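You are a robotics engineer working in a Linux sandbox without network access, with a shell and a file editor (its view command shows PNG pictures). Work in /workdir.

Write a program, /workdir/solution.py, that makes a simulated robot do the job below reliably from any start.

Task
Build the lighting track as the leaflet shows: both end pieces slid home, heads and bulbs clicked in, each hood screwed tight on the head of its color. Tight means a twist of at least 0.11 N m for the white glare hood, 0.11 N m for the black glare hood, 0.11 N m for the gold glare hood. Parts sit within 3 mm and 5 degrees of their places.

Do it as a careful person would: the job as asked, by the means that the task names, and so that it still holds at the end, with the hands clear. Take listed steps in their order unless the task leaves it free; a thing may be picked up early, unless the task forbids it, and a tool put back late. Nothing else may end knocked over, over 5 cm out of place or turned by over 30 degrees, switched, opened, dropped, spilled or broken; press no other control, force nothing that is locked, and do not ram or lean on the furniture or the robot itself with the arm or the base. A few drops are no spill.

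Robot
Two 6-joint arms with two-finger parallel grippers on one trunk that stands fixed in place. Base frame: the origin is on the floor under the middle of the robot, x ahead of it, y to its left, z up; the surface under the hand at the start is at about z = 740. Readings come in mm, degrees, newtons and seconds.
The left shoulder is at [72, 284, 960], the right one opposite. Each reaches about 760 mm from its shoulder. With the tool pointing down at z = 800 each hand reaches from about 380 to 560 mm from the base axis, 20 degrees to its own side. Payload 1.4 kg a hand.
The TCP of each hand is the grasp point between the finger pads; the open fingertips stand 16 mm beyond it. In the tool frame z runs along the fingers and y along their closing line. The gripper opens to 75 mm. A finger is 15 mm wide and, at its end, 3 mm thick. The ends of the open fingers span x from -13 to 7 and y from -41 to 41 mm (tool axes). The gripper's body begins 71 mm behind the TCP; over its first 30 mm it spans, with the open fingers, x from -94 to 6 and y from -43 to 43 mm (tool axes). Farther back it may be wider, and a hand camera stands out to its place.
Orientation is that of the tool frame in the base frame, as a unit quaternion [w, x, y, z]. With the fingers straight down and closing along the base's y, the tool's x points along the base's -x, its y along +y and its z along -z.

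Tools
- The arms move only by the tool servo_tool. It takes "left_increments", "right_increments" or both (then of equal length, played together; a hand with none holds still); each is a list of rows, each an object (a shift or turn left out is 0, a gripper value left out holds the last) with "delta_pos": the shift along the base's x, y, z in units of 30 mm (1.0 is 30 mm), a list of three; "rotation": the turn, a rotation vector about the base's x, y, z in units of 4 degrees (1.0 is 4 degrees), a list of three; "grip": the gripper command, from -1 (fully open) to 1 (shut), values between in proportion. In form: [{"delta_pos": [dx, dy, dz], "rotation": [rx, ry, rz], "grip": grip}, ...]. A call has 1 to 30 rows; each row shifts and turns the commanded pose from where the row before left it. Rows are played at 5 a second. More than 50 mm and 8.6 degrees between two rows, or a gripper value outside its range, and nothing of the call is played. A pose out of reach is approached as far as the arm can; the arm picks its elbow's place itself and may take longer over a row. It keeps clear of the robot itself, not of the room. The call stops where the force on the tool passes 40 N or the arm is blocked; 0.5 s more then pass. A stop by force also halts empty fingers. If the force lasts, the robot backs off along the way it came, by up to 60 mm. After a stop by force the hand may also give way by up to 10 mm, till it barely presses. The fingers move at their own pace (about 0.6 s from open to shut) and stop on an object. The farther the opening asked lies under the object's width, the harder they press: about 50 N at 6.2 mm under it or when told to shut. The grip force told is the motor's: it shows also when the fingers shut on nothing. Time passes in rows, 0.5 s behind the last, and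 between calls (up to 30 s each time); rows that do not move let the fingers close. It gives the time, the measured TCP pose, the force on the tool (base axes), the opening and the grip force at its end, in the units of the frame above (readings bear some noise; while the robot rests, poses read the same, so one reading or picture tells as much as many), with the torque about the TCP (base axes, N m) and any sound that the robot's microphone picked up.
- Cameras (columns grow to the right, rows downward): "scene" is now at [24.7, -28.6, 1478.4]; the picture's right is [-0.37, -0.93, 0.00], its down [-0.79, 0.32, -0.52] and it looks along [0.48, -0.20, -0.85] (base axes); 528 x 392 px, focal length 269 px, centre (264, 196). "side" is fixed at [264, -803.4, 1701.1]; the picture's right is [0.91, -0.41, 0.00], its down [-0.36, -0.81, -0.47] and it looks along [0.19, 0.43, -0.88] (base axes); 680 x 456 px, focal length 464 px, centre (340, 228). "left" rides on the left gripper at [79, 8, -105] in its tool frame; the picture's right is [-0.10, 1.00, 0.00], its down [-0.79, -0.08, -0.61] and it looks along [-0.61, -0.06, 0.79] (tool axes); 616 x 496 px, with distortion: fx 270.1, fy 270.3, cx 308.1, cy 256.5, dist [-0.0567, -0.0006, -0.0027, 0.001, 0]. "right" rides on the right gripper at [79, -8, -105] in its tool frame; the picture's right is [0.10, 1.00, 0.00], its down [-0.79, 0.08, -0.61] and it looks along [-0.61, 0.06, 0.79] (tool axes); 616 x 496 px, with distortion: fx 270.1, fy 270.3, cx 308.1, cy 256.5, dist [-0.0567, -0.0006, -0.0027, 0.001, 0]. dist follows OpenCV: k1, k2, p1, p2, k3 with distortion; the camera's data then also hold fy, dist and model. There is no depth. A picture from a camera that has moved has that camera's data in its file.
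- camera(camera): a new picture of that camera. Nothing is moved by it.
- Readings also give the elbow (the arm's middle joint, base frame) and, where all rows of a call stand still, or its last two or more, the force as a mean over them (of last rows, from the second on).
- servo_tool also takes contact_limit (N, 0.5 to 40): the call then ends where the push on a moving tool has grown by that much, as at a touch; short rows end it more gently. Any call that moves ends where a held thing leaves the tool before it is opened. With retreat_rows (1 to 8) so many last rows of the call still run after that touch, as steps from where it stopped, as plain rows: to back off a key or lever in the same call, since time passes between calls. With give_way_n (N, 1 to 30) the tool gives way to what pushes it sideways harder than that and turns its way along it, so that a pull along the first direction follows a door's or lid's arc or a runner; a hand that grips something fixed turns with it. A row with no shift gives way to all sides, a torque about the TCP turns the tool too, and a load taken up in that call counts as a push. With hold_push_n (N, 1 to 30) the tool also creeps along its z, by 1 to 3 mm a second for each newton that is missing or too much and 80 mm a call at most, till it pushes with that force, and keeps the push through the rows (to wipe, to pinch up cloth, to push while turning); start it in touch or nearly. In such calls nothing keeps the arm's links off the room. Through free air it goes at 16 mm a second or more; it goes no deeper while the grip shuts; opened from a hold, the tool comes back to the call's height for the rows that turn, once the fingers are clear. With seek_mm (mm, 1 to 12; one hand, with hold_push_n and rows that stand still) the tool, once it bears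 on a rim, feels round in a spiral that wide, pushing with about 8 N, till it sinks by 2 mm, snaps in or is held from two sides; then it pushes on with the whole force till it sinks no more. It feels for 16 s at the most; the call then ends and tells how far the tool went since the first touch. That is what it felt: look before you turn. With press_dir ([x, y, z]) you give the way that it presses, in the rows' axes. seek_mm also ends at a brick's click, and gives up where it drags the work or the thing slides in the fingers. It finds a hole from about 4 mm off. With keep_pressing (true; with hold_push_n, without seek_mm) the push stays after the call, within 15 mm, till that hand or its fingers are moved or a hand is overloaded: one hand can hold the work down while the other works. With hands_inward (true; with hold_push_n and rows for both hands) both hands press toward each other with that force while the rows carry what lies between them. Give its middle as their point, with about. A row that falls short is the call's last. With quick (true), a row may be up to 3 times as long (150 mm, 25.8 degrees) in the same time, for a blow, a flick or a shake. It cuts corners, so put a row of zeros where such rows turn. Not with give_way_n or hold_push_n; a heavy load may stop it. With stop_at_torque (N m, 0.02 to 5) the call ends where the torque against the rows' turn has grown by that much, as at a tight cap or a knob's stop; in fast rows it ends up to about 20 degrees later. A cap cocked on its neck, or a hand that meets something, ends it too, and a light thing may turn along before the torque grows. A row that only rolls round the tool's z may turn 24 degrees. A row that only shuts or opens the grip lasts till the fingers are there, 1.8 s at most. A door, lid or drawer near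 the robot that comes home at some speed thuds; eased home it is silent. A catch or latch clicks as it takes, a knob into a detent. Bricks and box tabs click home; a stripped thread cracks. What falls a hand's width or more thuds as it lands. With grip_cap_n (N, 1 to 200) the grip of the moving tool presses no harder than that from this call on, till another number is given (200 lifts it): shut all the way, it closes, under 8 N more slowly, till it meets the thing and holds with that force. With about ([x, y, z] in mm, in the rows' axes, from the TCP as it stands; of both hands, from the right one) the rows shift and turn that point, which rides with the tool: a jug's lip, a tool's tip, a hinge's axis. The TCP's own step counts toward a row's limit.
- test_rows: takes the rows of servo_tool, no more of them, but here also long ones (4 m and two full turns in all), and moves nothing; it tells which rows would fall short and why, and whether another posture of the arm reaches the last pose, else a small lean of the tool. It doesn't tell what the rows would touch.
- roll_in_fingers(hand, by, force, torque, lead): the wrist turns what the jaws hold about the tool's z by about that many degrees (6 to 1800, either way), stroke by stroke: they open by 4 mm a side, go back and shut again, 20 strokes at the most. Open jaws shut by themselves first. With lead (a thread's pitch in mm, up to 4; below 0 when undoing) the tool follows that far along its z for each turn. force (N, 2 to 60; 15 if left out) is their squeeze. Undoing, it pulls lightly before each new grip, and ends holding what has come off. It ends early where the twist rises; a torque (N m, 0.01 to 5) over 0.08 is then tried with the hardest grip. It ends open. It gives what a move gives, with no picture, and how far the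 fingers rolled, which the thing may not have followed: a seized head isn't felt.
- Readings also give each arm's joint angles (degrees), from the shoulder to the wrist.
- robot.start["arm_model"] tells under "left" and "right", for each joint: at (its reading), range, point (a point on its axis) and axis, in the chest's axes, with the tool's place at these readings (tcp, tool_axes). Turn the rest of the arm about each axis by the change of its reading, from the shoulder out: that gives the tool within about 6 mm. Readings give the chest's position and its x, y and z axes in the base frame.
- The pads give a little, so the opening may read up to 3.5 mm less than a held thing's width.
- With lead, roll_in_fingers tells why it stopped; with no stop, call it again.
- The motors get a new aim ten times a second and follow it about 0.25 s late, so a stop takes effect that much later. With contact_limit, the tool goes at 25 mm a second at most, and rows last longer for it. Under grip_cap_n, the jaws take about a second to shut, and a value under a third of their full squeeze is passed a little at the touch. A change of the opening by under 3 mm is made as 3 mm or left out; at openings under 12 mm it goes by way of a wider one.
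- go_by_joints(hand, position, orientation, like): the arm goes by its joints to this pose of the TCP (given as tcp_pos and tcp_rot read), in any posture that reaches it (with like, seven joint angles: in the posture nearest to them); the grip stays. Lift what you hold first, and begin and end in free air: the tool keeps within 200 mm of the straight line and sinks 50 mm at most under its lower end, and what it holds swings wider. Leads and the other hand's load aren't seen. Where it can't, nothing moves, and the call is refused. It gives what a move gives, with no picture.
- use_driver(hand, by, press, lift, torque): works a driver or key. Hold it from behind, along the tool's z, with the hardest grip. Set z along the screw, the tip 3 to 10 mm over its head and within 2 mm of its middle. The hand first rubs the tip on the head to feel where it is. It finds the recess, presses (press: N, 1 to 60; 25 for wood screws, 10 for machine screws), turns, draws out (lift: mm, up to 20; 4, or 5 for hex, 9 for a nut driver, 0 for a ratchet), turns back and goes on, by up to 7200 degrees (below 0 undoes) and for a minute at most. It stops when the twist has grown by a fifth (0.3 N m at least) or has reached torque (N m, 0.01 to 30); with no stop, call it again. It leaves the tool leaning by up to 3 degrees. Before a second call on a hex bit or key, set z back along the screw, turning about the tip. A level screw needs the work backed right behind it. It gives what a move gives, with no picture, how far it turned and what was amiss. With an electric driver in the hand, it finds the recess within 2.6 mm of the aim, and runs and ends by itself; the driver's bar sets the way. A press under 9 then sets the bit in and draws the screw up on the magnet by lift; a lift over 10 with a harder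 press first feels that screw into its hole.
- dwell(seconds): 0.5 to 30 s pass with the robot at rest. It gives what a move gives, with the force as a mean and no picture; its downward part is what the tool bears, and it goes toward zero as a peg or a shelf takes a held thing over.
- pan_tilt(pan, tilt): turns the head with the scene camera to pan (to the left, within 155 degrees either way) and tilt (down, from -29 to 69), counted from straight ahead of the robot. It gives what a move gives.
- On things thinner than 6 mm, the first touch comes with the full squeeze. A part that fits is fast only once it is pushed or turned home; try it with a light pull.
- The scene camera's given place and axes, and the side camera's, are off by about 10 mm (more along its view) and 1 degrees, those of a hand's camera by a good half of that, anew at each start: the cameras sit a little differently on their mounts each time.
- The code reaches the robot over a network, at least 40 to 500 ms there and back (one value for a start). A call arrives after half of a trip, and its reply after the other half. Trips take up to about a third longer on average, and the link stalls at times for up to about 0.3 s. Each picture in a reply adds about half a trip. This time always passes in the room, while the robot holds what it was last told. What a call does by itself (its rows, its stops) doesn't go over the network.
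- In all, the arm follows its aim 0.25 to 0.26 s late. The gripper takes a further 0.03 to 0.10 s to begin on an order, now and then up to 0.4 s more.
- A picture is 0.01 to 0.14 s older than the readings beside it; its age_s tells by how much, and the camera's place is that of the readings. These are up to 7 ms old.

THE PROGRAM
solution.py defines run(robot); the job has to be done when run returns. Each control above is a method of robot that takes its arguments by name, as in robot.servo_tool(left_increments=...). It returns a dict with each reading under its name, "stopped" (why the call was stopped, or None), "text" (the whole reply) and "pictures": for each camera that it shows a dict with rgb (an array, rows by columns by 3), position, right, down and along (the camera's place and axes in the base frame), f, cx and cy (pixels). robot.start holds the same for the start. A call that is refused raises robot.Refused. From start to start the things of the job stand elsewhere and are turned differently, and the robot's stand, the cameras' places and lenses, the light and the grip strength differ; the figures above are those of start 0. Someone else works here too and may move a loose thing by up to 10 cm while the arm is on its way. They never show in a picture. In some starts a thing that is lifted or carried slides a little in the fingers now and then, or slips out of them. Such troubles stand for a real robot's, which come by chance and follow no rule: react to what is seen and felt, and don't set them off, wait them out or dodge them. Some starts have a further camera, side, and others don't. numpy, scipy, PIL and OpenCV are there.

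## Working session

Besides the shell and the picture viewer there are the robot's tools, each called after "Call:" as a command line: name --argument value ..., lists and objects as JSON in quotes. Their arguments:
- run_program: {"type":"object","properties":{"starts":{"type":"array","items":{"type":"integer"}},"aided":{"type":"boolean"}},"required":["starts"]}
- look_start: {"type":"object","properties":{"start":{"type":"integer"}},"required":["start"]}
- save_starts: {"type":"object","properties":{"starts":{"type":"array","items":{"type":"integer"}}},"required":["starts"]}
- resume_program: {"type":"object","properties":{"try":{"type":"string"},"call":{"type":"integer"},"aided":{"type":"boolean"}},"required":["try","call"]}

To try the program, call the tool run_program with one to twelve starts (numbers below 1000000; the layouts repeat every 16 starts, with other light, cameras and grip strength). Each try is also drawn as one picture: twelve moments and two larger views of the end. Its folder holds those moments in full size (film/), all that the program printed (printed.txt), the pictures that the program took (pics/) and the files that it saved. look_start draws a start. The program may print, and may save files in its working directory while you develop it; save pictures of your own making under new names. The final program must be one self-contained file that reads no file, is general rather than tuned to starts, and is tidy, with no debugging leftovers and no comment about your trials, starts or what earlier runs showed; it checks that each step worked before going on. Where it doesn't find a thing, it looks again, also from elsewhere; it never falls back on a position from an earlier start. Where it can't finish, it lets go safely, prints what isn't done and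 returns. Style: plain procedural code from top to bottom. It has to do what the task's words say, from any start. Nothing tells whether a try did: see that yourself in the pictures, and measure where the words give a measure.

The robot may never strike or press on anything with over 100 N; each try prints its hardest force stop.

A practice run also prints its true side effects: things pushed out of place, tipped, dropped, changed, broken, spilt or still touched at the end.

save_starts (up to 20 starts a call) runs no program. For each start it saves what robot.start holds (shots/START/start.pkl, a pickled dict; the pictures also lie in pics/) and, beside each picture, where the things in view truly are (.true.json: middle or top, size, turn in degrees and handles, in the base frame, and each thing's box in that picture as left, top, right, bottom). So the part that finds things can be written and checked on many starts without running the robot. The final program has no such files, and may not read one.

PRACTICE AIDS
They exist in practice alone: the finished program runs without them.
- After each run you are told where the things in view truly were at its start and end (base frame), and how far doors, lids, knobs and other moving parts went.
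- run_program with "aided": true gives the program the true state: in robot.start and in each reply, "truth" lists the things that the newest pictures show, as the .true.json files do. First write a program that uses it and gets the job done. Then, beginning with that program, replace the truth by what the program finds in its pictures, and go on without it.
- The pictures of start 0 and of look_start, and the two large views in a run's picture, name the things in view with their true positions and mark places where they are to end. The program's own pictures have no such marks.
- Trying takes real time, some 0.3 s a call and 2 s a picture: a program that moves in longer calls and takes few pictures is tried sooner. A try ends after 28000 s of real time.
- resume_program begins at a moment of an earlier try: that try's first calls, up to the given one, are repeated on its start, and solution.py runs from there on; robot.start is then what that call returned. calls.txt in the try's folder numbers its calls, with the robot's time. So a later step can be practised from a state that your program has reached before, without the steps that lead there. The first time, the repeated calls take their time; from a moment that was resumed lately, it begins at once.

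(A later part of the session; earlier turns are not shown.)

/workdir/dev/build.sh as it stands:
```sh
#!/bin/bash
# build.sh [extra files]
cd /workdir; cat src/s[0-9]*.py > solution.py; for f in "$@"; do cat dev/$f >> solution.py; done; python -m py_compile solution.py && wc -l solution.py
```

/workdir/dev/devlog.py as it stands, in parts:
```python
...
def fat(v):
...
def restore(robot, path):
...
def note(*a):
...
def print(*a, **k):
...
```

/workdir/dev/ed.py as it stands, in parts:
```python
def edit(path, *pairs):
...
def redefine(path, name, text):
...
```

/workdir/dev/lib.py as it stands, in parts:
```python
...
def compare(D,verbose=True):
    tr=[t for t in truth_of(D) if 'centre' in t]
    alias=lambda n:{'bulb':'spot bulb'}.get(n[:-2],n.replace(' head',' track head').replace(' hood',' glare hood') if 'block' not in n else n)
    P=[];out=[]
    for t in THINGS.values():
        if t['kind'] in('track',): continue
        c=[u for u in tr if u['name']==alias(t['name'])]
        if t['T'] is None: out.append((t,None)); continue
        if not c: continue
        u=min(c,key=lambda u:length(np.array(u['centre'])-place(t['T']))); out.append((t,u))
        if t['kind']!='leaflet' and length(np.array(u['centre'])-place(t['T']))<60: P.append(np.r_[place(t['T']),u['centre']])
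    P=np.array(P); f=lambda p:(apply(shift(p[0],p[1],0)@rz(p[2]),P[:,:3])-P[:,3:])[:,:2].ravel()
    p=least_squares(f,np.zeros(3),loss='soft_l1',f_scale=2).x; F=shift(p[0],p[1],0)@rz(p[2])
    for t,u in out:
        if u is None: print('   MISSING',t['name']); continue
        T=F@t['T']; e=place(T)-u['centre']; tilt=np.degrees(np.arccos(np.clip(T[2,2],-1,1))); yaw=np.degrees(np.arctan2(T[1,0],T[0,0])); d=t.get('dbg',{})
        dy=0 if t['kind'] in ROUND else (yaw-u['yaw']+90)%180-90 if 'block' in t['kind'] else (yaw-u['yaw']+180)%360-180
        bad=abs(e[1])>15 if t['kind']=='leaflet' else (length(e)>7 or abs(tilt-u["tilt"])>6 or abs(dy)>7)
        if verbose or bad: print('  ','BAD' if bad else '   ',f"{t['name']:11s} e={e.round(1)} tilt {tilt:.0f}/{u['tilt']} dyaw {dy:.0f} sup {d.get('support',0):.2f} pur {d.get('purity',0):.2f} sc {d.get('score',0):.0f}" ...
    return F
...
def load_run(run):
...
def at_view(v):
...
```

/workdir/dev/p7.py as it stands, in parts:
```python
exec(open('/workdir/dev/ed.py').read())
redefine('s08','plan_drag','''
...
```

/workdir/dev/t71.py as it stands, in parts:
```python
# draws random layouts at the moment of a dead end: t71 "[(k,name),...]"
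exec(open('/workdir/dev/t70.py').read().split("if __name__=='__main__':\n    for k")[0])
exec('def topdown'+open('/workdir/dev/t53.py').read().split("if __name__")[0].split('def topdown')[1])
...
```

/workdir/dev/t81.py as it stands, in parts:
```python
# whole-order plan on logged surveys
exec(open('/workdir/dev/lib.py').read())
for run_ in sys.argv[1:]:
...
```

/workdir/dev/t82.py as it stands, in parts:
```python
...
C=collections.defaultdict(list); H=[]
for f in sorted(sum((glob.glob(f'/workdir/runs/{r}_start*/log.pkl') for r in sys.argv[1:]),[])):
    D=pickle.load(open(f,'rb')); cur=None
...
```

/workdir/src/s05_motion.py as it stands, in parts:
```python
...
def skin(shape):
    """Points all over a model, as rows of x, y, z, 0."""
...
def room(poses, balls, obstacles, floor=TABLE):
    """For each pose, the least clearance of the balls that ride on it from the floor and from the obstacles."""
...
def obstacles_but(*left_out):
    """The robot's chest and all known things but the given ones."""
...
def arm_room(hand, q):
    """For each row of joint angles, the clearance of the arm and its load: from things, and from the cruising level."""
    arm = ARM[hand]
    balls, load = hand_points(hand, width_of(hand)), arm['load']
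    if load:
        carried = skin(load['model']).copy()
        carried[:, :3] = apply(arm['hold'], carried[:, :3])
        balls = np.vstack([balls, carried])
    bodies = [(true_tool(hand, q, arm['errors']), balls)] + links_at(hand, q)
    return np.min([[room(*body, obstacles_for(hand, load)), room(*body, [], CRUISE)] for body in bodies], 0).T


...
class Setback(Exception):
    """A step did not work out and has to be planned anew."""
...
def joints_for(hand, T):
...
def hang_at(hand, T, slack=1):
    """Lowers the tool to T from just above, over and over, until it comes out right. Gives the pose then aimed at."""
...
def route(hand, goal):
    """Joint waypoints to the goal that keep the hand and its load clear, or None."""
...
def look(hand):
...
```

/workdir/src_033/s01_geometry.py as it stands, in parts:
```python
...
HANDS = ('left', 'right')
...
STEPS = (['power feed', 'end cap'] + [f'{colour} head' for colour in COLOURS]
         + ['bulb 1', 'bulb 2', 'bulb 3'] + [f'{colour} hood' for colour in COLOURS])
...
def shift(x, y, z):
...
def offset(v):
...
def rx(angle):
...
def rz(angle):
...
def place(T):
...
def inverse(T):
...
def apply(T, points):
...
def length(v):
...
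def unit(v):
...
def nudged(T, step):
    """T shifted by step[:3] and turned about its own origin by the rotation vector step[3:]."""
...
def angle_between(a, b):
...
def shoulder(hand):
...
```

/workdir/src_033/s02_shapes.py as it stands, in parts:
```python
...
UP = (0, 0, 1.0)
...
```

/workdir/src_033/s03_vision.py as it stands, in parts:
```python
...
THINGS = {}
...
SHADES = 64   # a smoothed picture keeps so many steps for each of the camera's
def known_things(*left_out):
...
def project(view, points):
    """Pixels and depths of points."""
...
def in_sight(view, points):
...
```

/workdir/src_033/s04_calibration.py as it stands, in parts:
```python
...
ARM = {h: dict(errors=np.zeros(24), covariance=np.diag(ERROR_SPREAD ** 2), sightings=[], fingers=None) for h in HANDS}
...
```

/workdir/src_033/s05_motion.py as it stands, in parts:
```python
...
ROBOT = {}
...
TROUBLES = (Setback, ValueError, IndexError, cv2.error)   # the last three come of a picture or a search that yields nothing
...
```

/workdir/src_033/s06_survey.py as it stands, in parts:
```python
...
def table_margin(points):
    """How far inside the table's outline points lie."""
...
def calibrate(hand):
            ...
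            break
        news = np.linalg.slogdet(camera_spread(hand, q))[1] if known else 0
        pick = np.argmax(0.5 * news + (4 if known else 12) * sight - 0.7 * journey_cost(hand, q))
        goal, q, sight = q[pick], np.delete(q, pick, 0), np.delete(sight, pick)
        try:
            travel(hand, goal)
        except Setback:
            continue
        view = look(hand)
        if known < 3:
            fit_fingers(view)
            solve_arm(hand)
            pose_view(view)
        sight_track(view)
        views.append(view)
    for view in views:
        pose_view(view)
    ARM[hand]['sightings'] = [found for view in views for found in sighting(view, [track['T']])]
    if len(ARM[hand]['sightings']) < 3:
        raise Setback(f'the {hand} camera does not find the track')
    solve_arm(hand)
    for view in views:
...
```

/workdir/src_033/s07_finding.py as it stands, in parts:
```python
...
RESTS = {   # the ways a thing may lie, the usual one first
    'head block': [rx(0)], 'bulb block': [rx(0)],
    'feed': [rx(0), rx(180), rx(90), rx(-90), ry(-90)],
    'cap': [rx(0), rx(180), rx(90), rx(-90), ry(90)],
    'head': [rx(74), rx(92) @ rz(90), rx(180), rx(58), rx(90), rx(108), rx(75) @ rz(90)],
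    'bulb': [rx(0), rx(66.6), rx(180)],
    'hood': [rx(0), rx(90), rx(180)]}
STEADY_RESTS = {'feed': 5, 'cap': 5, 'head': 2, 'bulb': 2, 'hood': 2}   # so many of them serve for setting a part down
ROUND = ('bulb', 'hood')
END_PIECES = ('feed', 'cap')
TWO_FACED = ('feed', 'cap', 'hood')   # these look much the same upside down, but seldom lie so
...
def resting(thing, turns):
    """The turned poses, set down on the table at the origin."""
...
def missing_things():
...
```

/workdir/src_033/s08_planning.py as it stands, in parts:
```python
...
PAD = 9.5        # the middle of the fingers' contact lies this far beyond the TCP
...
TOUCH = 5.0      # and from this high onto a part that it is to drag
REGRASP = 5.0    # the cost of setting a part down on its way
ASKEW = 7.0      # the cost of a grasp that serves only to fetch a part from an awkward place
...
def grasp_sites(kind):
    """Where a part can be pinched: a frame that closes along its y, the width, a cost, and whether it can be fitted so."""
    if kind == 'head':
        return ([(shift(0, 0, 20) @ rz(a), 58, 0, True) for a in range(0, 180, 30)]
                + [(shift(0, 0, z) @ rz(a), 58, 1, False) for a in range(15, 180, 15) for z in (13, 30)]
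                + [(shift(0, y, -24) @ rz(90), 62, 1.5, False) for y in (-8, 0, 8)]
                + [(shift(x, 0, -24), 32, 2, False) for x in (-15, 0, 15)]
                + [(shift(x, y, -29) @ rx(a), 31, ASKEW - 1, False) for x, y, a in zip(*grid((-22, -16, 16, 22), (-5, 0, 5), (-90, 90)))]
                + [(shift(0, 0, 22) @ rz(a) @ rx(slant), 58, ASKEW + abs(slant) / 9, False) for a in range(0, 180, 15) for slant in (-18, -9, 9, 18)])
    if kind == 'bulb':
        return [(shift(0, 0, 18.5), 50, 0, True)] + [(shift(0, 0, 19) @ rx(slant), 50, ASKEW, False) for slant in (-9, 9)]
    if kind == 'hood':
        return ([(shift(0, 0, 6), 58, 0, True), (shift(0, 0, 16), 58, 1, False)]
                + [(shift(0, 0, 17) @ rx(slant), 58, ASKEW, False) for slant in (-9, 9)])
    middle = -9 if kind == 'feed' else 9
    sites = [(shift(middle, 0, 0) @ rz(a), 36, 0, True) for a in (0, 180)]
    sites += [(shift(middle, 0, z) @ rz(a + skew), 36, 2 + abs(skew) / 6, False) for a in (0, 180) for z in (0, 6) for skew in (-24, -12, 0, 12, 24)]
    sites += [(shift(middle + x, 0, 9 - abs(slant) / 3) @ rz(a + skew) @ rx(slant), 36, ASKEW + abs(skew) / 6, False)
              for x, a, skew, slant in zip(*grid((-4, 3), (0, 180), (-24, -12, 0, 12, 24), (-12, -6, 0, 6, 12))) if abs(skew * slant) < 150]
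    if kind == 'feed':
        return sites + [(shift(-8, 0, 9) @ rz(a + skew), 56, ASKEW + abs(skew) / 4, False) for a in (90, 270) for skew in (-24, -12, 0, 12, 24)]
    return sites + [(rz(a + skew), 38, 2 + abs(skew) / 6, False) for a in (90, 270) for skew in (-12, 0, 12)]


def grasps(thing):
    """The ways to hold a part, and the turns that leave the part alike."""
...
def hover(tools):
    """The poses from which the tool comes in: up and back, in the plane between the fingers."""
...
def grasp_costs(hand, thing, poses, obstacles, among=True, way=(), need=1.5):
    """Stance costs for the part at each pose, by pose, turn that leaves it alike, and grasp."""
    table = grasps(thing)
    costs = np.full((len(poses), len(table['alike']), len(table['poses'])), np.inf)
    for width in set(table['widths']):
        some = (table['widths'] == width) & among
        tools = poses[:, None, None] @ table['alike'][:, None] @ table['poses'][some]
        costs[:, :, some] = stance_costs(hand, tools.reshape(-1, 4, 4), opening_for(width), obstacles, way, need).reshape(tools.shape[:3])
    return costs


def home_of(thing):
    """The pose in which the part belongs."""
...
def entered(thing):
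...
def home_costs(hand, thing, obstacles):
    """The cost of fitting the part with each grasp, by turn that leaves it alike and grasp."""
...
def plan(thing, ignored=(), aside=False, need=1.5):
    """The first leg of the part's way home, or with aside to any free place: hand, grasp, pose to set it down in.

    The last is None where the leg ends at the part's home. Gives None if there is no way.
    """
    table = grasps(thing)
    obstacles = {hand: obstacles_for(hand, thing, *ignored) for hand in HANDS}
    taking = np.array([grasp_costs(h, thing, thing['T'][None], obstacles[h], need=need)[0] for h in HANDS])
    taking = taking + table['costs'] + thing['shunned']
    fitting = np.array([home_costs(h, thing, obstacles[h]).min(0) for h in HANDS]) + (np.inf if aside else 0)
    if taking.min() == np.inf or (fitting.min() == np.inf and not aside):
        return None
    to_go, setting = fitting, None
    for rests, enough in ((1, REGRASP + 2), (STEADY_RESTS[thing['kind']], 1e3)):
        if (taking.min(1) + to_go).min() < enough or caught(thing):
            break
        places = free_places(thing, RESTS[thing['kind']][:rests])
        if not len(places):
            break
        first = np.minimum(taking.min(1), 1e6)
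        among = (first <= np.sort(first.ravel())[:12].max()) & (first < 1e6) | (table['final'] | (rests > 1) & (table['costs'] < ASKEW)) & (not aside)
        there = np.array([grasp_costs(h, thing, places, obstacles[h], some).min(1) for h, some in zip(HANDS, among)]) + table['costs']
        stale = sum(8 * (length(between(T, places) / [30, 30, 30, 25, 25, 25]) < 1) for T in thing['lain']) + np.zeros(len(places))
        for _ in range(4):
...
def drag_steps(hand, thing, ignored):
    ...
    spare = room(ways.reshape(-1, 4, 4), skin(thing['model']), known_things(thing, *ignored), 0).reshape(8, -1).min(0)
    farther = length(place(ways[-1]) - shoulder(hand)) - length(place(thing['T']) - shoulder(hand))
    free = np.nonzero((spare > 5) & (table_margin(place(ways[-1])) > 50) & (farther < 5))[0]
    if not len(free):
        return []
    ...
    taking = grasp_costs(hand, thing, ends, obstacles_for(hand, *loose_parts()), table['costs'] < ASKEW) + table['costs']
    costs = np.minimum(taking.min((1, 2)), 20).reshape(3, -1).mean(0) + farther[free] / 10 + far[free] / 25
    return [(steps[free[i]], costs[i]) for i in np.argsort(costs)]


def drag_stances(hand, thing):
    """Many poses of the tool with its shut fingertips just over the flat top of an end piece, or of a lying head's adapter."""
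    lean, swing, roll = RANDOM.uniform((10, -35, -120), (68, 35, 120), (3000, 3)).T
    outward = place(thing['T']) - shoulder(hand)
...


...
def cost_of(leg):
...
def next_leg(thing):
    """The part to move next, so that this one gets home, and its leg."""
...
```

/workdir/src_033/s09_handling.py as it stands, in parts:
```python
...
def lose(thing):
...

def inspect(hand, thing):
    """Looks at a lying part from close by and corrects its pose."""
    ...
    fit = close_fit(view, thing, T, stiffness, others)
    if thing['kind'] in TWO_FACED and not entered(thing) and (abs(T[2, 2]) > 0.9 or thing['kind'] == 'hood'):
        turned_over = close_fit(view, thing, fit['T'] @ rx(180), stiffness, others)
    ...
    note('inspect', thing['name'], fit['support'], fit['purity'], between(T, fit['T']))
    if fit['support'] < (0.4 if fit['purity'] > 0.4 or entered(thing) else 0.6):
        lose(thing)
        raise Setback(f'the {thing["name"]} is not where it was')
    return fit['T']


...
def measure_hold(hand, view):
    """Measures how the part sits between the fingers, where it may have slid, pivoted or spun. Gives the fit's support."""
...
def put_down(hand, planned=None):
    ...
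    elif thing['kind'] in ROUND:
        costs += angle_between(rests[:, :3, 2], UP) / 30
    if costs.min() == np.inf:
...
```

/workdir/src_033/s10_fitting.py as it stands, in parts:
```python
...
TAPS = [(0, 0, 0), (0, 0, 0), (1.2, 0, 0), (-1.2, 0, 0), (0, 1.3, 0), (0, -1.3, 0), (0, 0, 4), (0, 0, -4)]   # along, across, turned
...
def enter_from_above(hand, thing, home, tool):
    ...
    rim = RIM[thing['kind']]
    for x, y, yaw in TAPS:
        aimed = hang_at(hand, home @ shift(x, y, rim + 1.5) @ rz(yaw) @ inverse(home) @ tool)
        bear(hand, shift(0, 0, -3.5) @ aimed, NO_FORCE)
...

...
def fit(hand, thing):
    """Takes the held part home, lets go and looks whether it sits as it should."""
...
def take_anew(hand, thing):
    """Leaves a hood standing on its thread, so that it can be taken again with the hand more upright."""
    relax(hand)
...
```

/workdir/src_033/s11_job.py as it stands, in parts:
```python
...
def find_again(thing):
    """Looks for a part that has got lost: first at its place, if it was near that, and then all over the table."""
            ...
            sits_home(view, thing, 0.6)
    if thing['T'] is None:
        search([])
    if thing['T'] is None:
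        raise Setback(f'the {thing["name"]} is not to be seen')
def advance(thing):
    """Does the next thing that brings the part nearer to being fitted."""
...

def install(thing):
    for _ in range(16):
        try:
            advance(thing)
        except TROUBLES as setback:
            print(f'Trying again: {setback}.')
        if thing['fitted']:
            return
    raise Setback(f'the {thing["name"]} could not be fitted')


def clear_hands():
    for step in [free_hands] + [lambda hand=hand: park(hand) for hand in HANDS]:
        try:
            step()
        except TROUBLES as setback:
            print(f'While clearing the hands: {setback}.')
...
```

```bash
cd /workdir && export OMP_NUM_THREADS=1 && sed -i 's/obstacles_for(hand, /obstacles_but(/g' src/s0[589]*.py src/s10*.py && cat > /tmp/e.py <<'E'
exec(open('/workdir/dev/ed.py').read())
edit('s08',
"    obstacles = {hand: obstacles_but(thing, *ignored) for hand in HANDS}\n", "    obstacles = obstacles_but(thing, *ignored)\n",
"thing['T'][None], obstacles[h], need=need)", "thing['T'][None], obstacles, need=need)",
"home_costs(h, thing, obstacles[h])", "home_costs(h, thing, obstacles)",
"places, obstacles[h], some)", "places, obstacles, some)",
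"""    farther = length(place(ways[-1]) - shoulder(hand)) - length(place(thing['T']) - shoulder(hand))
    free = np.nonzero((spare > 5) & (table_margin(place(ways[-1])) > 50) & (farther < 5))[0]
""","""    worse = abs(length(place(ways[-1]) - shoulder(hand)) - EASY_REACH) - abs(length(place(thing['T']) - shoulder(hand)) - EASY_REACH)
    free = np.nonzero((spare > 5) & (table_margin(place(ways[-1])) > 50) & (worse < 5))[0]
""",
"+ farther[free] / 10 +", "+ worse[free] / 10 +",
"RANDOM.uniform((10, -35, -120), (68, 35, 120), (3000, 3)).T", "RANDOM.uniform((-60, -35, -120), (68, 35, 120), (6000, 3)).T",
"REGRASP = 5.0 ", "EASY_REACH = 430.0   # so far from its shoulder an arm takes a part best\nREGRASP = 5.0 ")
edit('s09',
'''def inspect(hand, thing):''',
'''def wrong_way_round(view, T):
    """Whether the end that a hood shows is not the one that the pose T would have it show; its top has the wider rim."""
    height = apply(inverse(T), place(view['T']))[2]
    spots = apply(T, np.multiply.outer(np.arange(20.2, 27, 0.4), apply(rz(np.arange(0, 360, 3)), [1, 0, 0])) + [0, 0, 23 * np.sign(height)])
    pixels = project(view, spots)[0]
    across = unit(np.gradient(pixels[0], axis=0))[:, ::-1] * [1, -1]
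    plain = in_sight(view, spots).all(0) & (abs(((pixels[-1] - pixels[0]) * across).sum(1)) > 4)
    shades = np.log(cv2.remap(view['smooth'], pixels.astype(np.float32), None, cv2.INTER_LINEAR) / SHADES + 8) * plain[:, None]
    slopes = length(np.diff(shades, axis=0).reshape(len(shades) - 1, -1, 6, 3).mean(2)).sum(1)
    wide = (slopes[3:7].sum() + 0.02) / (slopes[10:14].sum() + 0.02)
    note('rim', height, plain.mean(), wide)
    return abs(height) > 35 and plain.mean() > 0.25 and (wide < 0.75 if height > 0 else wide > 2.2)


def inspect(hand, thing):''',
"""    if thing['kind'] in TWO_FACED and not entered(thing) and (abs(T[2, 2]) > 0.9 or thing['kind'] == 'hood'):""",
"""    if thing['kind'] in END_PIECES and not entered(thing) and abs(T[2, 2]) > 0.9:""",
"""    if fit['support'] < (0.4 if fit['purity'] > 0.4 or entered(thing) else 0.6):
        lose(thing)
        raise Setback(f'the {thing["name"]} is not where it was')
""","""    likely = fit['purity'] > 0.4 or entered(thing) or length(place(fit['T']) - place(T)) < 4
    if fit['support'] < (0.4 if likely else 0.6):
        lose(thing)
        raise Setback(f'the {thing["name"]} is not where it was')
    if thing['kind'] == 'hood' and not entered(thing) and wrong_way_round(view, fit['T']):
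        return fit['T'] @ rx(180)
""",
"""    view = look(hand)
    support = measure_hold(hand, view)
    note('hold', support)
    if support < 0.4:
        raise Setback(f'the {ARM[hand]["load"]["name"]} sits badly in the fingers')
""","""    view, arm = look(hand), ARM[hand]
    thing, support = arm['load'], measure_hold(hand, view)
    note('hold', support)
    if support < 0.4:
        raise Setback(f'the {thing["name"]} sits badly in the fingers')
    if thing['kind'] == 'hood' and not entered(thing) and wrong_way_round(view, thing['T']):
        arm.update(hold=arm['hold'] @ rx(180), pinch=apply(rx(180), arm['pinch']))
        raise Setback(f'the {thing["name"]} is the wrong way round')
""",
"costs += angle_between(rests[:, :3, 2], UP) / 30", "costs += angle_between(rests[:, :3, 2], UP) / 10")
edit('s10', """    for x, y, yaw in TAPS:
        aimed = hang_at(hand, home @ shift(x, y, rim + 1.5)""", """    for x, y, yaw in np.multiply(TAPS, 1.8 if thing['kind'] == 'hood' else 1):
        aimed = hang_at(hand, home @ shift(x, y, rim + 1.5)""")
edit('s11', """    if thing['T'] is None:
        find_again(thing)
    part, leg""", """    for part in missing_things():
        if part is thing or 'last' in part:
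            find_again(part)
    part, leg""")
redefine('s11','install','''
def install(thing):
    """Goes on with a part until it is fitted, or has cost too many moves or setbacks."""
    setbacks = 0
    for _ in range(16):
        try:
            advance(thing)
        except TROUBLES as setback:
            print(f'Trying again: {setback}.')
            setbacks += 1
        if thing['fitted']:
            return
        if setbacks == 9:
            break
    raise Setback(f'the {thing["name"]} could not be fitted')
''')
E
python /tmp/e.py; grep -n "obstacles_for" src/* dev/t7[01].py dev/t81.py | cut -c1-100
cat > dev/t91.py <<'E'
exec(open('/workdir/dev/lib.py').read())
out={}
for f in sorted(sum((glob.glob(f'/workdir/runs/{r}_start*/log.pkl') for r in sys.argv[1:]),[])):
    run=f.split('/')[-2]; D=load_run(run); V={v['call']:v for v in D['views']}
    for n in D['notes']:
        if n[0] not in V: continue
        v=V[n[0]]
        if n[1]=='inspect' and 'hood' in n[2] and n[3]>.4 and v['poses'][n[2]][0] is not None:
            name=n[2]; T=nudged(v['poses'][name][0],n[5]); kind='lying' if abs(T[2,2])<.5 else 'standing'
            if T[2,3]>790: continue
        elif n[1]=='hold' and v['load'] and 'hood' in v['load']:
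            name=v['load']; h=v['camera']; at_view(v); ARM[h]['pinch']=v['pinch']; 
            if entered(THINGS[name]): continue
            measure_hold(h,v); T=THINGS[name]['T']; kind='held'
        else: continue
        tr=[t for t in v['truth'] or [] if t['name']==name.replace(' hood',' glare hood') and 'tilt' in t]
        if not tr: continue
        fat(v); tilt=angle_between(T[:3,2],UP); wrong=None if abs(tilt-90)<30 else abs(tilt-tr[0]['tilt'])>90
        NOTES.clear(); r=wrong_way_round(v,T); _,_,hh,share,wide=NOTES[-1]
        out.setdefault((kind,wrong),[]).append((r,abs(hh)>35 and share>.25,run,n[0],name,round(hh),round(share,2),round(wide,2)))
        for k in ('smooth','rgb','clear','inside','png','tones','zone'): v.pop(k,None)
for k,L in out.items():
    d=[l for l in L if l[1]]; print(k,len(L),'decidable',len(d),'flipped',sum(l[0] for l in L),'wide',np.percentile([l[-1] for l in d],(0,5,50,95,100)) if d else '')
    for l in L:
        if l[1] and (k[1] is None or l[0]!=k[1]): print('    ',l)
E
time python dev/t91.py 032 033 | cut -c1-150 | head -50
```

```text
dev/t70.py:24:                txt+=' FAIL %s %s(take %s, fit %s)'%(n,'loop' if i==12 else '',[round(
dev/t71.py:8:    best=lambda *out:round(float(min((grasp_costs(h,th,th['T'][None],obstacles_for(h,th
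('standing', np.False_) 129 decidable 122 flipped 0 wide [  8.15  11.12  23.63  62.35 123.11]
('held', np.False_) 231 decidable 138 flipped 0 wide [ 4.09  6.07 13.9  25.01 35.25]
('standing', np.True_) 27 decidable 26 flipped 26 wide [ 0.21  0.23  0.34 38.88 64.83]
('held', np.True_) 208 decidable 162 flipped 161 wide [ 0.19  0.26  0.34  0.45 38.98]
     (np.False_, np.True_, '033_start71', 1978, 'black hood', 142, np.float64(0.73), np.float64(0.99))
('lying', None) 32 decidable 4 flipped 4 wide [2.53 2.56 3.23 8.95 9.87]
     (np.True_, np.True_, '032_start55', 644, 'black hood', -157, np.float64(1.0), np.float64(9.87))
     (np.True_, np.True_, '032_start55', 1202, 'black hood', -83, np.float64(0.77), np.float64(3.75))
     (np.True_, np.True_, '032_start55', 1204, 'black hood', -81, np.float64(0.95), np.float64(2.71))
     (np.True_, np.True_, '032_start55', 1217, 'black hood', -82, np.float64(0.8), np.float64(2.53))
('held', None) 7 decidable 2 flipped 1 wide [1.14 1.21 1.84 2.48 2.55]
     (np.True_, np.True_, '032_start55', 1210, 'black hood', -81, np.float64(1.0), np.float64(2.55))
     (np.False_, np.True_, '032_start55', 1227, 'black hood', 96, np.float64(0.87), np.float64(1.14))
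real	3m4.890s
user	3m6.036s
sys	0m0.616s
```

```bash
cd /workdir && export OMP_NUM_THREADS=1 && sed -i 's/obstacles_for(h,/obstacles_but(/g; s/obstacles_for(hand,/obstacles_but(/g' dev/t7[01].py && cat dev/t70.py && cat > dev/t92.py <<'E'
exec(open('/workdir/dev/lib.py').read())
D=load_run('033_start60'); t=THINGS['power feed']; T0=t['T']
for dx in (0,-8,10):
    t.update(T=shift(dx,0,0)@T0,cleared=0); t0=time.time()
    try:
        p,leg=next_leg(t); print(dx,p['name'],leg['hand'],round(leg['cost'],1),leg.get('step'),leg.get('rest') is not None,(p['T']@leg['grasp'])[:3,2], round(time.time()-t0,1))
        q=joints_for(leg['hand'],hover(p['T']@leg['grasp'])); ROBOT['reading']=D['log'][-1][2]; print('  route',route(leg['hand'],q) is not None)
    except Setback as e: print(dx,e)
E
python dev/t92.py
```

```text
# whole-order plan on random layouts: t70 first last
exec(open('/workdir/dev/t67.py').read().split("if __name__")[0])
MODELS={}; _mm=make_model
def make_model(kind,colour='white'):
    if (kind,colour) not in MODELS: MODELS[kind,colour]=_mm(kind,colour)
    return MODELS[kind,colour]
KIND={'feed':'power feed','cap':'end cap','head':'gold head','bulb':'bulb 1','hood':'gold hood'}
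def layout(k):
    restore(None,L[k%16]); R=np.random.default_rng(1000+k)
    for t in loose_parts(): t['T']=None
    for n in STEPS: RANGE[n]=RANGE[KIND[THINGS[n]['kind']]]
    for n in R.permutation(STEPS): THINGS[n]['T'],_=sample_part(str(n),R)
def whole(k,until=None):
    layout(k); out=[]; t0=time.time(); fail=False
    for n in STEPS:
        th=THINGS[n]; txt=''
        if n==until: return
        for i in range(13):
            try:
                if i==12: raise Setback('loop')
                t,leg=next_leg(th)
            except Setback as e:
                fail=True
                txt+=' FAIL %s %s(take %s, fit %s)'%(n,'loop' if i==12 else '',[round(float(grasp_costs(h,th,th['T'][None],obstacles_but(th)).min()),1) for h in HANDS],[round(float(home_costs(h,th,obstacles_but(th)).min()),1) for h in HANDS]); break
            txt+=f" {'' if t is th else '['+t['name']+']'}{'drag' if 'step' in leg else leg['hand'][0]}{leg['cost']:.0f}"
            if 'step' in leg: t['T']=offset(leg['step'])@t['T']; continue
            if leg['rest'] is None: break
            t['T']=leg['rest']; t['lain']=t['lain']+[leg['rest']]
        th.update(T=home_of(th),fitted=True); out.append(txt)
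    print(k,'BAD' if fail else 'ok',round(time.time()-t0),'s |',' |'.join(out),flush=True)
if __name__=='__main__':
    for k in (eval(sys.argv[1])): whole(k)
0 power feed left -1.7 [95.26 55.    0.  ] False [-0.54  0.   -0.84] 11.0
  route True
-8 power feed left 0.2 [95.26 55.    0.  ] False [-0.5  -0.21 -0.84] 6.4
  route True
10 power feed left 17.5 None True [-0.41  0.29 -0.87] 5.1
  route True
```

```bash
cd /workdir && export OMP_NUM_THREADS=1 && cat > dev/t93.py <<'E'
# one part dropped or moved: t93 range
exec(open('/workdir/dev/t70.py').read().split("if __name__=='__main__':\n    for k in (eval")[0])
def one(k):
    restore(None,L[k%16]); R=np.random.default_rng(5000+k); n=STEPS[R.integers(11)]; th=THINGS[n]
    for m in STEPS[:STEPS.index(n)]: THINGS[m].update(T=home_of(THINGS[m]),fitted=True)
    moved=k%3==0
    for _ in range(500):
        if moved: r=0; T=offset(apply(rz(R.uniform(0,360)),[R.uniform(50,100),0,0]))@th['T']
        else:
            r=R.integers(len(RESTS[th['kind']][:3 if th['kind']=='head' else 9])); p=place(th['T'])+R.uniform(0,1)*(place(home_of(th))-place(th['T']))+R.normal(0,50,3)
            T=offset(p*[1,1,0])@resting(th,rz(R.uniform(0,360))@RESTS[th['kind']][r])
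        if T[0,3]>178 and table_margin(place(T))>35 and room(T[None],skin(th['model']),known_things(th),0)[0]>(8 if moved else 0): break
    th['T']=T; txt=''; t0=time.time(); fail=False
    for i in range(13):
        try:
            if i==12: raise Setback('loop')
            t,leg=next_leg(th)
        except Setback as e:
            fail=True; txt+=' FAIL '+str(e)[:6]; break
        txt+=f" {'' if t is th else '['+t['name']+']'}{'drag' if 'step' in leg else leg['hand'][0]}{leg['cost']:.0f}"
        if 'step' in leg: t['T']=offset(leg['step'])@t['T']; continue
        if leg['rest'] is None: break
        t['T']=leg['rest']; t['lain']=t['lain']+[leg['rest']]
    print(k,'BAD' if fail else 'ok',n,'moved' if moved else 'rest %d'%r,place(T).round(),round(time.time()-t0),'s',txt,flush=True)
if __name__=='__main__':
    for k in eval(sys.argv[1]): one(k)
E
(timeout 270 python dev/t93.py "range(0,400,2)" > /tmp/a.txt 2>&1 &) ; timeout 270 python dev/t93.py "range(1,400,2)" > /tmp/b.txt 2>&1; cat /tmp/a.txt /tmp/b.txt | grep -c " ok "; grep -hv " ok " /tmp/a.txt /tmp/b.txt | head -30; grep -h "hood rest 2\|bulb . rest 2\|head rest 2" /tmp/a.txt /tmp/b.txt | head -12
```

```text
11
```

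```bash
cat /tmp/a.txt /tmp/b.txt; free -m; ps aux --sort=-%cpu | head -5 | cut -c1-150
```

```text
0 ok gold head moved [481. 218. 768.] 5 s  l8 r1
2 ok bulb 3 rest 1 [ 458. -431.  759.] 0 s  r2
4 ok power feed rest 0 [333.  68. 753.] 2 s  r3
6 ok white head moved [679. -10. 766.] 7 s  l13 l1
8 ok white hood rest 1 [ 447. -243.  769.] 24 s  r7 l2
10 ok white head rest 0 [329. 309. 766.] 3 s  l3
12 ok white head moved [387. 567. 766.] 7 s  l6 l1
14 ok gold head rest 1 [617. 389. 771.] 4 s  l10
16 ok bulb 3 rest 1 [ 358. -403.  759.] 13 s  r7 r1
18 ok bulb 1 moved [ 230. -156.  766.] 1 s  r0
20 ok bulb 1 rest 0 [588.  83. 766.] 1 s  l0
               total        used        free      shared  buff/cache   available
Mem:            3984         335        3533          13         362        3648
Swap:              0           0           0
USER       PID %CPU %MEM    VSZ   RSS TTY      STAT START   TIME COMMAND
root         1  0.7  0.3  67452 15248 ?        S<Ll Dec26   6:49 /process_api --firecracker-init --addr 0.0.0.0:2024 --max-ws-buffer-size 32768 --bloc
root     14294  0.4  0.0      0     0 ?        I    08:39   1:06 [kdamond.0]
root        51  0.1  0.0      0     0 ?        S    Dec26   1:05 [kswapd0]
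```

```bash
cd /workdir && export OMP_NUM_THREADS=1 && cat > /tmp/p.py <<'E'
import sys,faulthandler
exec(open('/workdir/dev/t93.py').read().split("if __name__=='__main__':\n    for k in eval")[0])
_nl=next_leg
def next_leg(th):
    t0=time.time(); print(th['name'],place(th['T']).round(),th['T'][2,:3],flush=True); t,leg=_nl(th); print('  ->',t['name'],leg['hand'],round(leg['cost'],1),None if leg.get('rest') is None else (place(leg['rest']).round(),leg['rest'][2,:3]),round(time.time()-t0),flush=True); return t,leg
_pl=plan
def plan(*a,**k):
    t0=time.time(); r=_pl(*a,**k); print('     plan',a[0]['name'],k,cost_of(r),round(time.time()-t0,1),flush=True); return r
one(int(sys.argv[1]))
E
(timeout 60 python /tmp/p.py 1 > /tmp/a.txt 2>&1 &) ; timeout 60 python /tmp/p.py 22 > /tmp/b.txt 2>&1; head -20 /tmp/a.txt /tmp/b.txt
```

```text
==> /tmp/a.txt <==
end cap [322. -48. 758.] [ 0. -1.  0.]
     plan end cap {'need': 1.5} 23.014041193981967 56.7

==> /tmp/b.txt <==
end cap [294. -38. 758.] [0. 1. 0.]
```

```bash
cd /workdir && export OMP_NUM_THREADS=1 && sed -i "s/RESTS\[th\['kind'\]\]\[:3 if th\['kind'\]=='head' else 9\]/RESTS[th['kind']][:1 if th['kind'] in END_PIECES else 3]/" dev/t93.py && (timeout 330 python dev/t93.py "range(24,400,2)" > /tmp/a.txt 2>&1 &) ; timeout 330 python dev/t93.py "range(3,400,2)" > /tmp/b.txt 2>&1; cat /tmp/a.txt /tmp/b.txt | grep -c " ok "; grep -hv " ok " /tmp/a.txt /tmp/b.txt | head -30; grep -h "hood rest 2\|bulb . rest 2\|head rest 2" /tmp/a.txt /tmp/b.txt | head -12; tail -qn1 /tmp/a.txt /tmp/b.txt
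```

```text
51
28 BAD bulb 3 rest 2 [334. -60. 765.] 65 s  FAIL no way
56 BAD bulb 2 rest 2 [ 459. -195.  765.] 73 s  FAIL no way
7 BAD bulb 1 rest 2 [242. 249. 765.] 64 s  FAIL no way
28 BAD bulb 3 rest 2 [334. -60. 765.] 65 s  FAIL no way
32 ok gold hood rest 2 [ 351. -641.  763.] 21 s  r9 r2
40 ok gold head rest 2 [471. 227. 784.] 29 s  [black hood]l27 l12 r2
56 BAD bulb 2 rest 2 [ 459. -195.  765.] 73 s  FAIL no way
76 ok gold head rest 2 [337. 156. 784.] 39 s  r13 r1
5 ok black hood rest 2 [ 628. -177.  763.] 21 s  r11 r3
7 BAD bulb 1 rest 2 [242. 249. 765.] 64 s  FAIL no way
13 ok white head rest 2 [518.  87. 784.] 34 s  r11 r2
25 ok gold hood rest 2 [528. -68. 763.] 22 s  r9 l2
31 ok black hood rest 2 [ 486. -108.  763.] 23 s  r9 l2
47 ok white head rest 2 [490. 642. 784.] 22 s  l9 l2
78 ok power feed moved [608. 158. 753.] 10 s  l19 l1
53 ok white head rest 1 [331. 319. 771.] 27 s  l10 l5
```

```bash
cd /workdir && export OMP_NUM_THREADS=1 && cat > /tmp/e.py <<'E'
exec(open('/workdir/dev/ed.py').read())
edit('s08', "        return [(shift(0, 0, 18.5), 50, 0, True)] + [(shift(0, 0, 19) @ rx(slant), 50, ASKEW, False) for slant in (-9, 9)]",
"""        return ([(shift(0, 0, 18.5), 50, 0, True), (shift(0, 0, 13.5), 50, 3, False), (shift(0, 0, -16), 20, ASKEW - 1, False)]
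                + [(shift(0, 0, 19) @ rx(slant), 50, ASKEW, False) for slant in (-9, 9)])""")
E
python /tmp/e.py; (timeout 100 python /tmp/p.py 28 > /tmp/a.txt 2>&1 &) ; timeout 100 python /tmp/p.py 7 > /tmp/b.txt 2>&1; head -20 /tmp/a.txt /tmp/b.txt
```

```text
==> /tmp/a.txt <==
bulb 3 [334. -60. 765.] [ 0.  0. -1.]
     plan bulb 3 {'need': 1.5} inf 25.3
     plan bulb 3 {'need': 1.5} inf 22.9
     plan bulb 3 {'need': 1.5} inf 21.7
     plan bulb 3 {'need': 1.5} inf 21.3

==> /tmp/b.txt <==
bulb 1 [242. 249. 765.] [ 0.  0. -1.]
     plan bulb 1 {'need': 1.5} inf 22.5
     plan bulb 1 {'need': 1.5} inf 20.6
     plan bulb 1 {'need': 1.5} inf 19.0
     plan bulb 1 {'need': 1.5} inf 17.2
     plan bulb 1 {'need': 1.5} inf 18.0
```

```bash
cd /workdir && export OMP_NUM_THREADS=1 && cat > /tmp/q.py <<'E'
exec(open('/workdir/dev/t70.py').read().split("if __name__=='__main__':\n    for k in (eval")[0])
restore(None,L[12]); th=THINGS['bulb 3']; table=grasps(th); site=apply(table['poses'],[0,0,PAD])[:,2].round(1); pitch=np.degrees(np.arctan2(-table['poses'][:,0,2],-table['poses'][:,2,2])).round()
for rest in (rx(180),rx(66.6),rx(90),rx(0)):
    T=shift(330,-250,0)@resting(th,rz(np.arange(0,360,30))@rest)
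    c=grasp_costs('right',th,T,[]).min((0,1))
    print('rest',rest[2,2].round(2))
    for z in sorted(set(site)):
        s=(site==z)&(c<np.inf); print('   site',z,'pitches',sorted(set(pitch[s].astype(int).tolist()))[::2])
E
python /tmp/q.py
```

```text
rest -1.0
   site -16.0 pitches [-175, -165, -155, -145, -135, 120, 130, 140, 150, 160, 170, 180]
   site 13.5 pitches [-175, -165, -155, -145, 135, 145, 155, 165, 175]
   site 18.5 pitches []
   site 19.0 pitches []
rest 0.4
   site -16.0 pitches [-120, -110, -100, 50, 60, 70, 80, 90, 100]
   site 13.5 pitches [-125, -115, -105, -95, -85, -75, -65, -55, -45, -35, -25, 15, 25, 35, 45, 55, 65, 75, 85, 95, 105]
   site 18.5 pitches [-125, -115, -105, -95, -85, -75, -65, -55, -45, -35, -25, 15, 25, 35, 45, 55, 65, 75, 85, 95, 105]
   site 19.0 pitches [-125, -115, -105, -95, -85, -75, -65, -55, -45, -35, -25, 10, 20, 30, 40, 50, 60, 70, 80, 90, 100]
rest 0.0
   site -16.0 pitches [-145, -135, -125, -115, -105, -95, 55, 65, 75, 85, 95, 105, 115, 125]
   site 13.5 pitches [-145, -135, -125, -115, -105, -95, -85, -75, -65, -55, 35, 45, 55, 65, 75, 85, 95, 105, 115, 125]
   site 18.5 pitches [-145, -135, -125, -115, -105, -95, -85, -75, -65, -55, 35, 45, 55, 65, 75, 85, 95, 105, 115, 125]
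   site 19.0 pitches [-150, -140, -130, -120, -110, -100, -90, -80, -70, -60, -50, 35, 45, 55, 65, 75, 85, 95, 105, 115, 125]
rest 1.0
   site -16.0 pitches []
   site 13.5 pitches [-60, -50, -40, -30, -20, -10, 0, 10, 20, 30, 40, 50]
   site 18.5 pitches [-65, -55, -45, -35, -25, -15, -5, 5, 15, 25, 35, 45]
   site 19.0 pitches [-65, -55, -45, -35, -25, -15, -5, 5, 15, 25, 35, 45]
```

```bash
cd /workdir && export OMP_NUM_THREADS=1 && cat > /tmp/e.py <<'E'
exec(open('/workdir/dev/ed.py').read())
edit('s07', "'bulb': [rx(0), rx(66.6), rx(180)],", "'bulb': [rx(0), rx(66.6), rx(90), rx(180)],", "'head': 2, 'bulb': 2,", "'head': 2, 'bulb': 3,")
edit('s08', "(shift(0, 0, 13.5), 50, 3, False), (shift(0, 0, -16), 20, ASKEW - 1, False)]", "(shift(0, 0, 13.5), 50, ASKEW, False), (shift(0, 0, -16), 20, ASKEW, False)]")
E
python /tmp/e.py; (timeout 80 python /tmp/p.py 28 > /tmp/a.txt 2>&1 &) ; timeout 80 python /tmp/p.py 7 > /tmp/b.txt 2>&1; sleep 3; head -20 /tmp/a.txt /tmp/b.txt
```

```text
==> /tmp/a.txt <==
bulb 3 [334. -60. 765.] [0. 1. 0.]
     plan bulb 3 {'need': 1.5} 6.268650316143496 19.5
  -> bulb 3 left 6.3 (array([280., 590., 759.]), array([0.  , 0.92, 0.4 ])) 20
bulb 3 [280. 590. 759.] [0.   0.92 0.4 ]
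     plan bulb 3 {'need': 1.5} 1.1305959951558422 0.7
  -> bulb 3 left 1.1 None 1
28 ok bulb 3 rest 2 [334. -60. 765.] 21 s  l6 l1

==> /tmp/b.txt <==
bulb 1 [242. 249. 765.] [0. 1. 0.]
     plan bulb 1 {'need': 1.5} 6.462489726072035 16.9
  -> bulb 1 left 6.5 (array([280., 590., 759.]), array([0.  , 0.92, 0.4 ])) 17
bulb 1 [280. 590. 759.] [0.   0.92 0.4 ]
     plan bulb 1 {'need': 1.5} 1.130598119721283 0.4
  -> bulb 1 left 1.1 None 1
7 ok bulb 1 rest 2 [242. 249. 765.] 18 s  l6 l1
```

```bash
cd /workdir && export OMP_NUM_THREADS=1 && sed -i "s/^one(int(sys.argv\[1\]))/_r=RESTS['bulb']; _rs=resting\ndef resting(th,T): return _rs(th,rx(180) if T.ndim==2 and th['kind']=='bulb' else T)\none(int(sys.argv[1]))/" /tmp/p.py; (timeout 90 python /tmp/p.py 28 > /tmp/a.txt 2>&1 &) ; timeout 90 python /tmp/p.py 7 > /tmp/b.txt 2>&1; sleep 5; head -20 /tmp/a.txt /tmp/b.txt
```

```text
==> /tmp/a.txt <==
bulb 3 [334. -60. 765.] [ 0.  0. -1.]
     plan bulb 3 {'need': 1.5} inf 22.6
     plan bulb 3 {'need': 1.5} inf 20.0
     plan bulb 3 {'need': 1.5} inf 20.6
     plan bulb 3 {'need': 1.5} inf 20.2

==> /tmp/b.txt <==
bulb 1 [242. 249. 765.] [ 0.  0. -1.]
     plan bulb 1 {'need': 1.5} inf 20.4
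     plan bulb 1 {'need': 1.5} inf 18.3
     plan bulb 1 {'need': 1.5} inf 17.0
     plan bulb 1 {'need': 1.5} inf 17.9
```

```bash
cd /workdir && export OMP_NUM_THREADS=1 && sed -i "s/(shift(0, 0, 13.5), 50, ASKEW, False), (shift(0, 0, -16), 20, ASKEW, False)/(shift(0, 0, 13.5), 50, ASKEW - 1, False), (shift(0, 0, -16), 20, ASKEW - 1, False)/" src/s08*.py; (timeout 100 python /tmp/p.py 28 > /tmp/a.txt 2>&1 &) ; timeout 100 python /tmp/p.py 7 > /tmp/b.txt 2>&1; sleep 5; head -20 /tmp/a.txt /tmp/b.txt
```

```text
==> /tmp/a.txt <==
bulb 3 [334. -60. 765.] [ 0.  0. -1.]
     plan bulb 3 {'need': 1.5} 21.032540955121117 42.9
     plan bulb 3 {'need': 1.5} 21.032540955121117 47.9

==> /tmp/b.txt <==
bulb 1 [242. 249. 765.] [ 0.  0. -1.]
     plan bulb 1 {'need': 1.5} 21.092618973212325 38.7
     plan bulb 1 {'need': 1.5} 21.09261897321232 43.1
```

```bash
cd /workdir && export OMP_NUM_THREADS=1 && cat > /tmp/e.py <<'E'
exec(open('/workdir/dev/ed.py').read())
edit('s08', '''    table = grasps(thing)
    costs = np.full((len(poses), len(table['alike'])''', '''    if len(poses) > 24:
        return np.concatenate([grasp_costs(hand, thing, some, obstacles, among, way, need) for some in np.array_split(poses, 2)])
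    table = grasps(thing)
    costs = np.full((len(poses), len(table['alike'])''')
E
python /tmp/e.py; cat dev/t81.py | head -20; (timeout 200 python dev/t81.py 033_start72 033_start66 033_start60 > /tmp/a.txt 2>&1 &) ; timeout 200 python dev/t81.py 033_start69 033_start68 033_start71 > /tmp/b.txt 2>&1; sleep 10; cat /tmp/a.txt /tmp/b.txt | cut -c1-220
```

```text
# whole-order plan on logged surveys
exec(open('/workdir/dev/lib.py').read())
for run_ in sys.argv[1:]:
    restore(None,f'runs/{run_}/ck_survey.pkl'); out=[]
    for n in STEPS:
        th=THINGS[n]
        for k in range(8):
            try: p,leg=next_leg(th)
            except Setback: out.append(f'!!{n}'); break
            if 'step' in leg: p['T']=offset(leg['step'])@p['T']; out.append(f"drag:{p['name']}")
            elif leg['rest'] is not None: p.update(T=leg['rest'],lain=p['lain']+[leg['rest']]); out.append(f"{p['name']}>{leg['cost']:.0f}")
            else:
                if leg['cost']>6: out.append(f"{p['name']}={leg['cost']:.0f}")
                break
        th.update(T=home_of(th),fitted=True)
    print(run_[-2:],*out,sep='; ')
69; black head>5; gold head>22; white hood>5
68; gold head>9
71; black head>5; end cap>7; white head>7; gold head>9
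```

```bash
cd /workdir && sleep 20; cat /tmp/a.txt | cut -c1-220; pgrep -f t81; cp -r src src_034 && dev/build.sh devlog.py full.py
```

```text
13105
13108
2523 solution.py
```

```bash
cd /workdir && for i in $(seq 24); do pgrep -f t81 >/dev/null || break; sleep 5; done; cat /tmp/a.txt | cut -c1-220
```

```text
72; gold head>5; drag:end cap; bulb 2>5; end cap>18; black hood>11
66; white head>5; black head>11; gold head>10; bulb 2>8
60; black head>5; white head>6; black head>6; white hood>6
```

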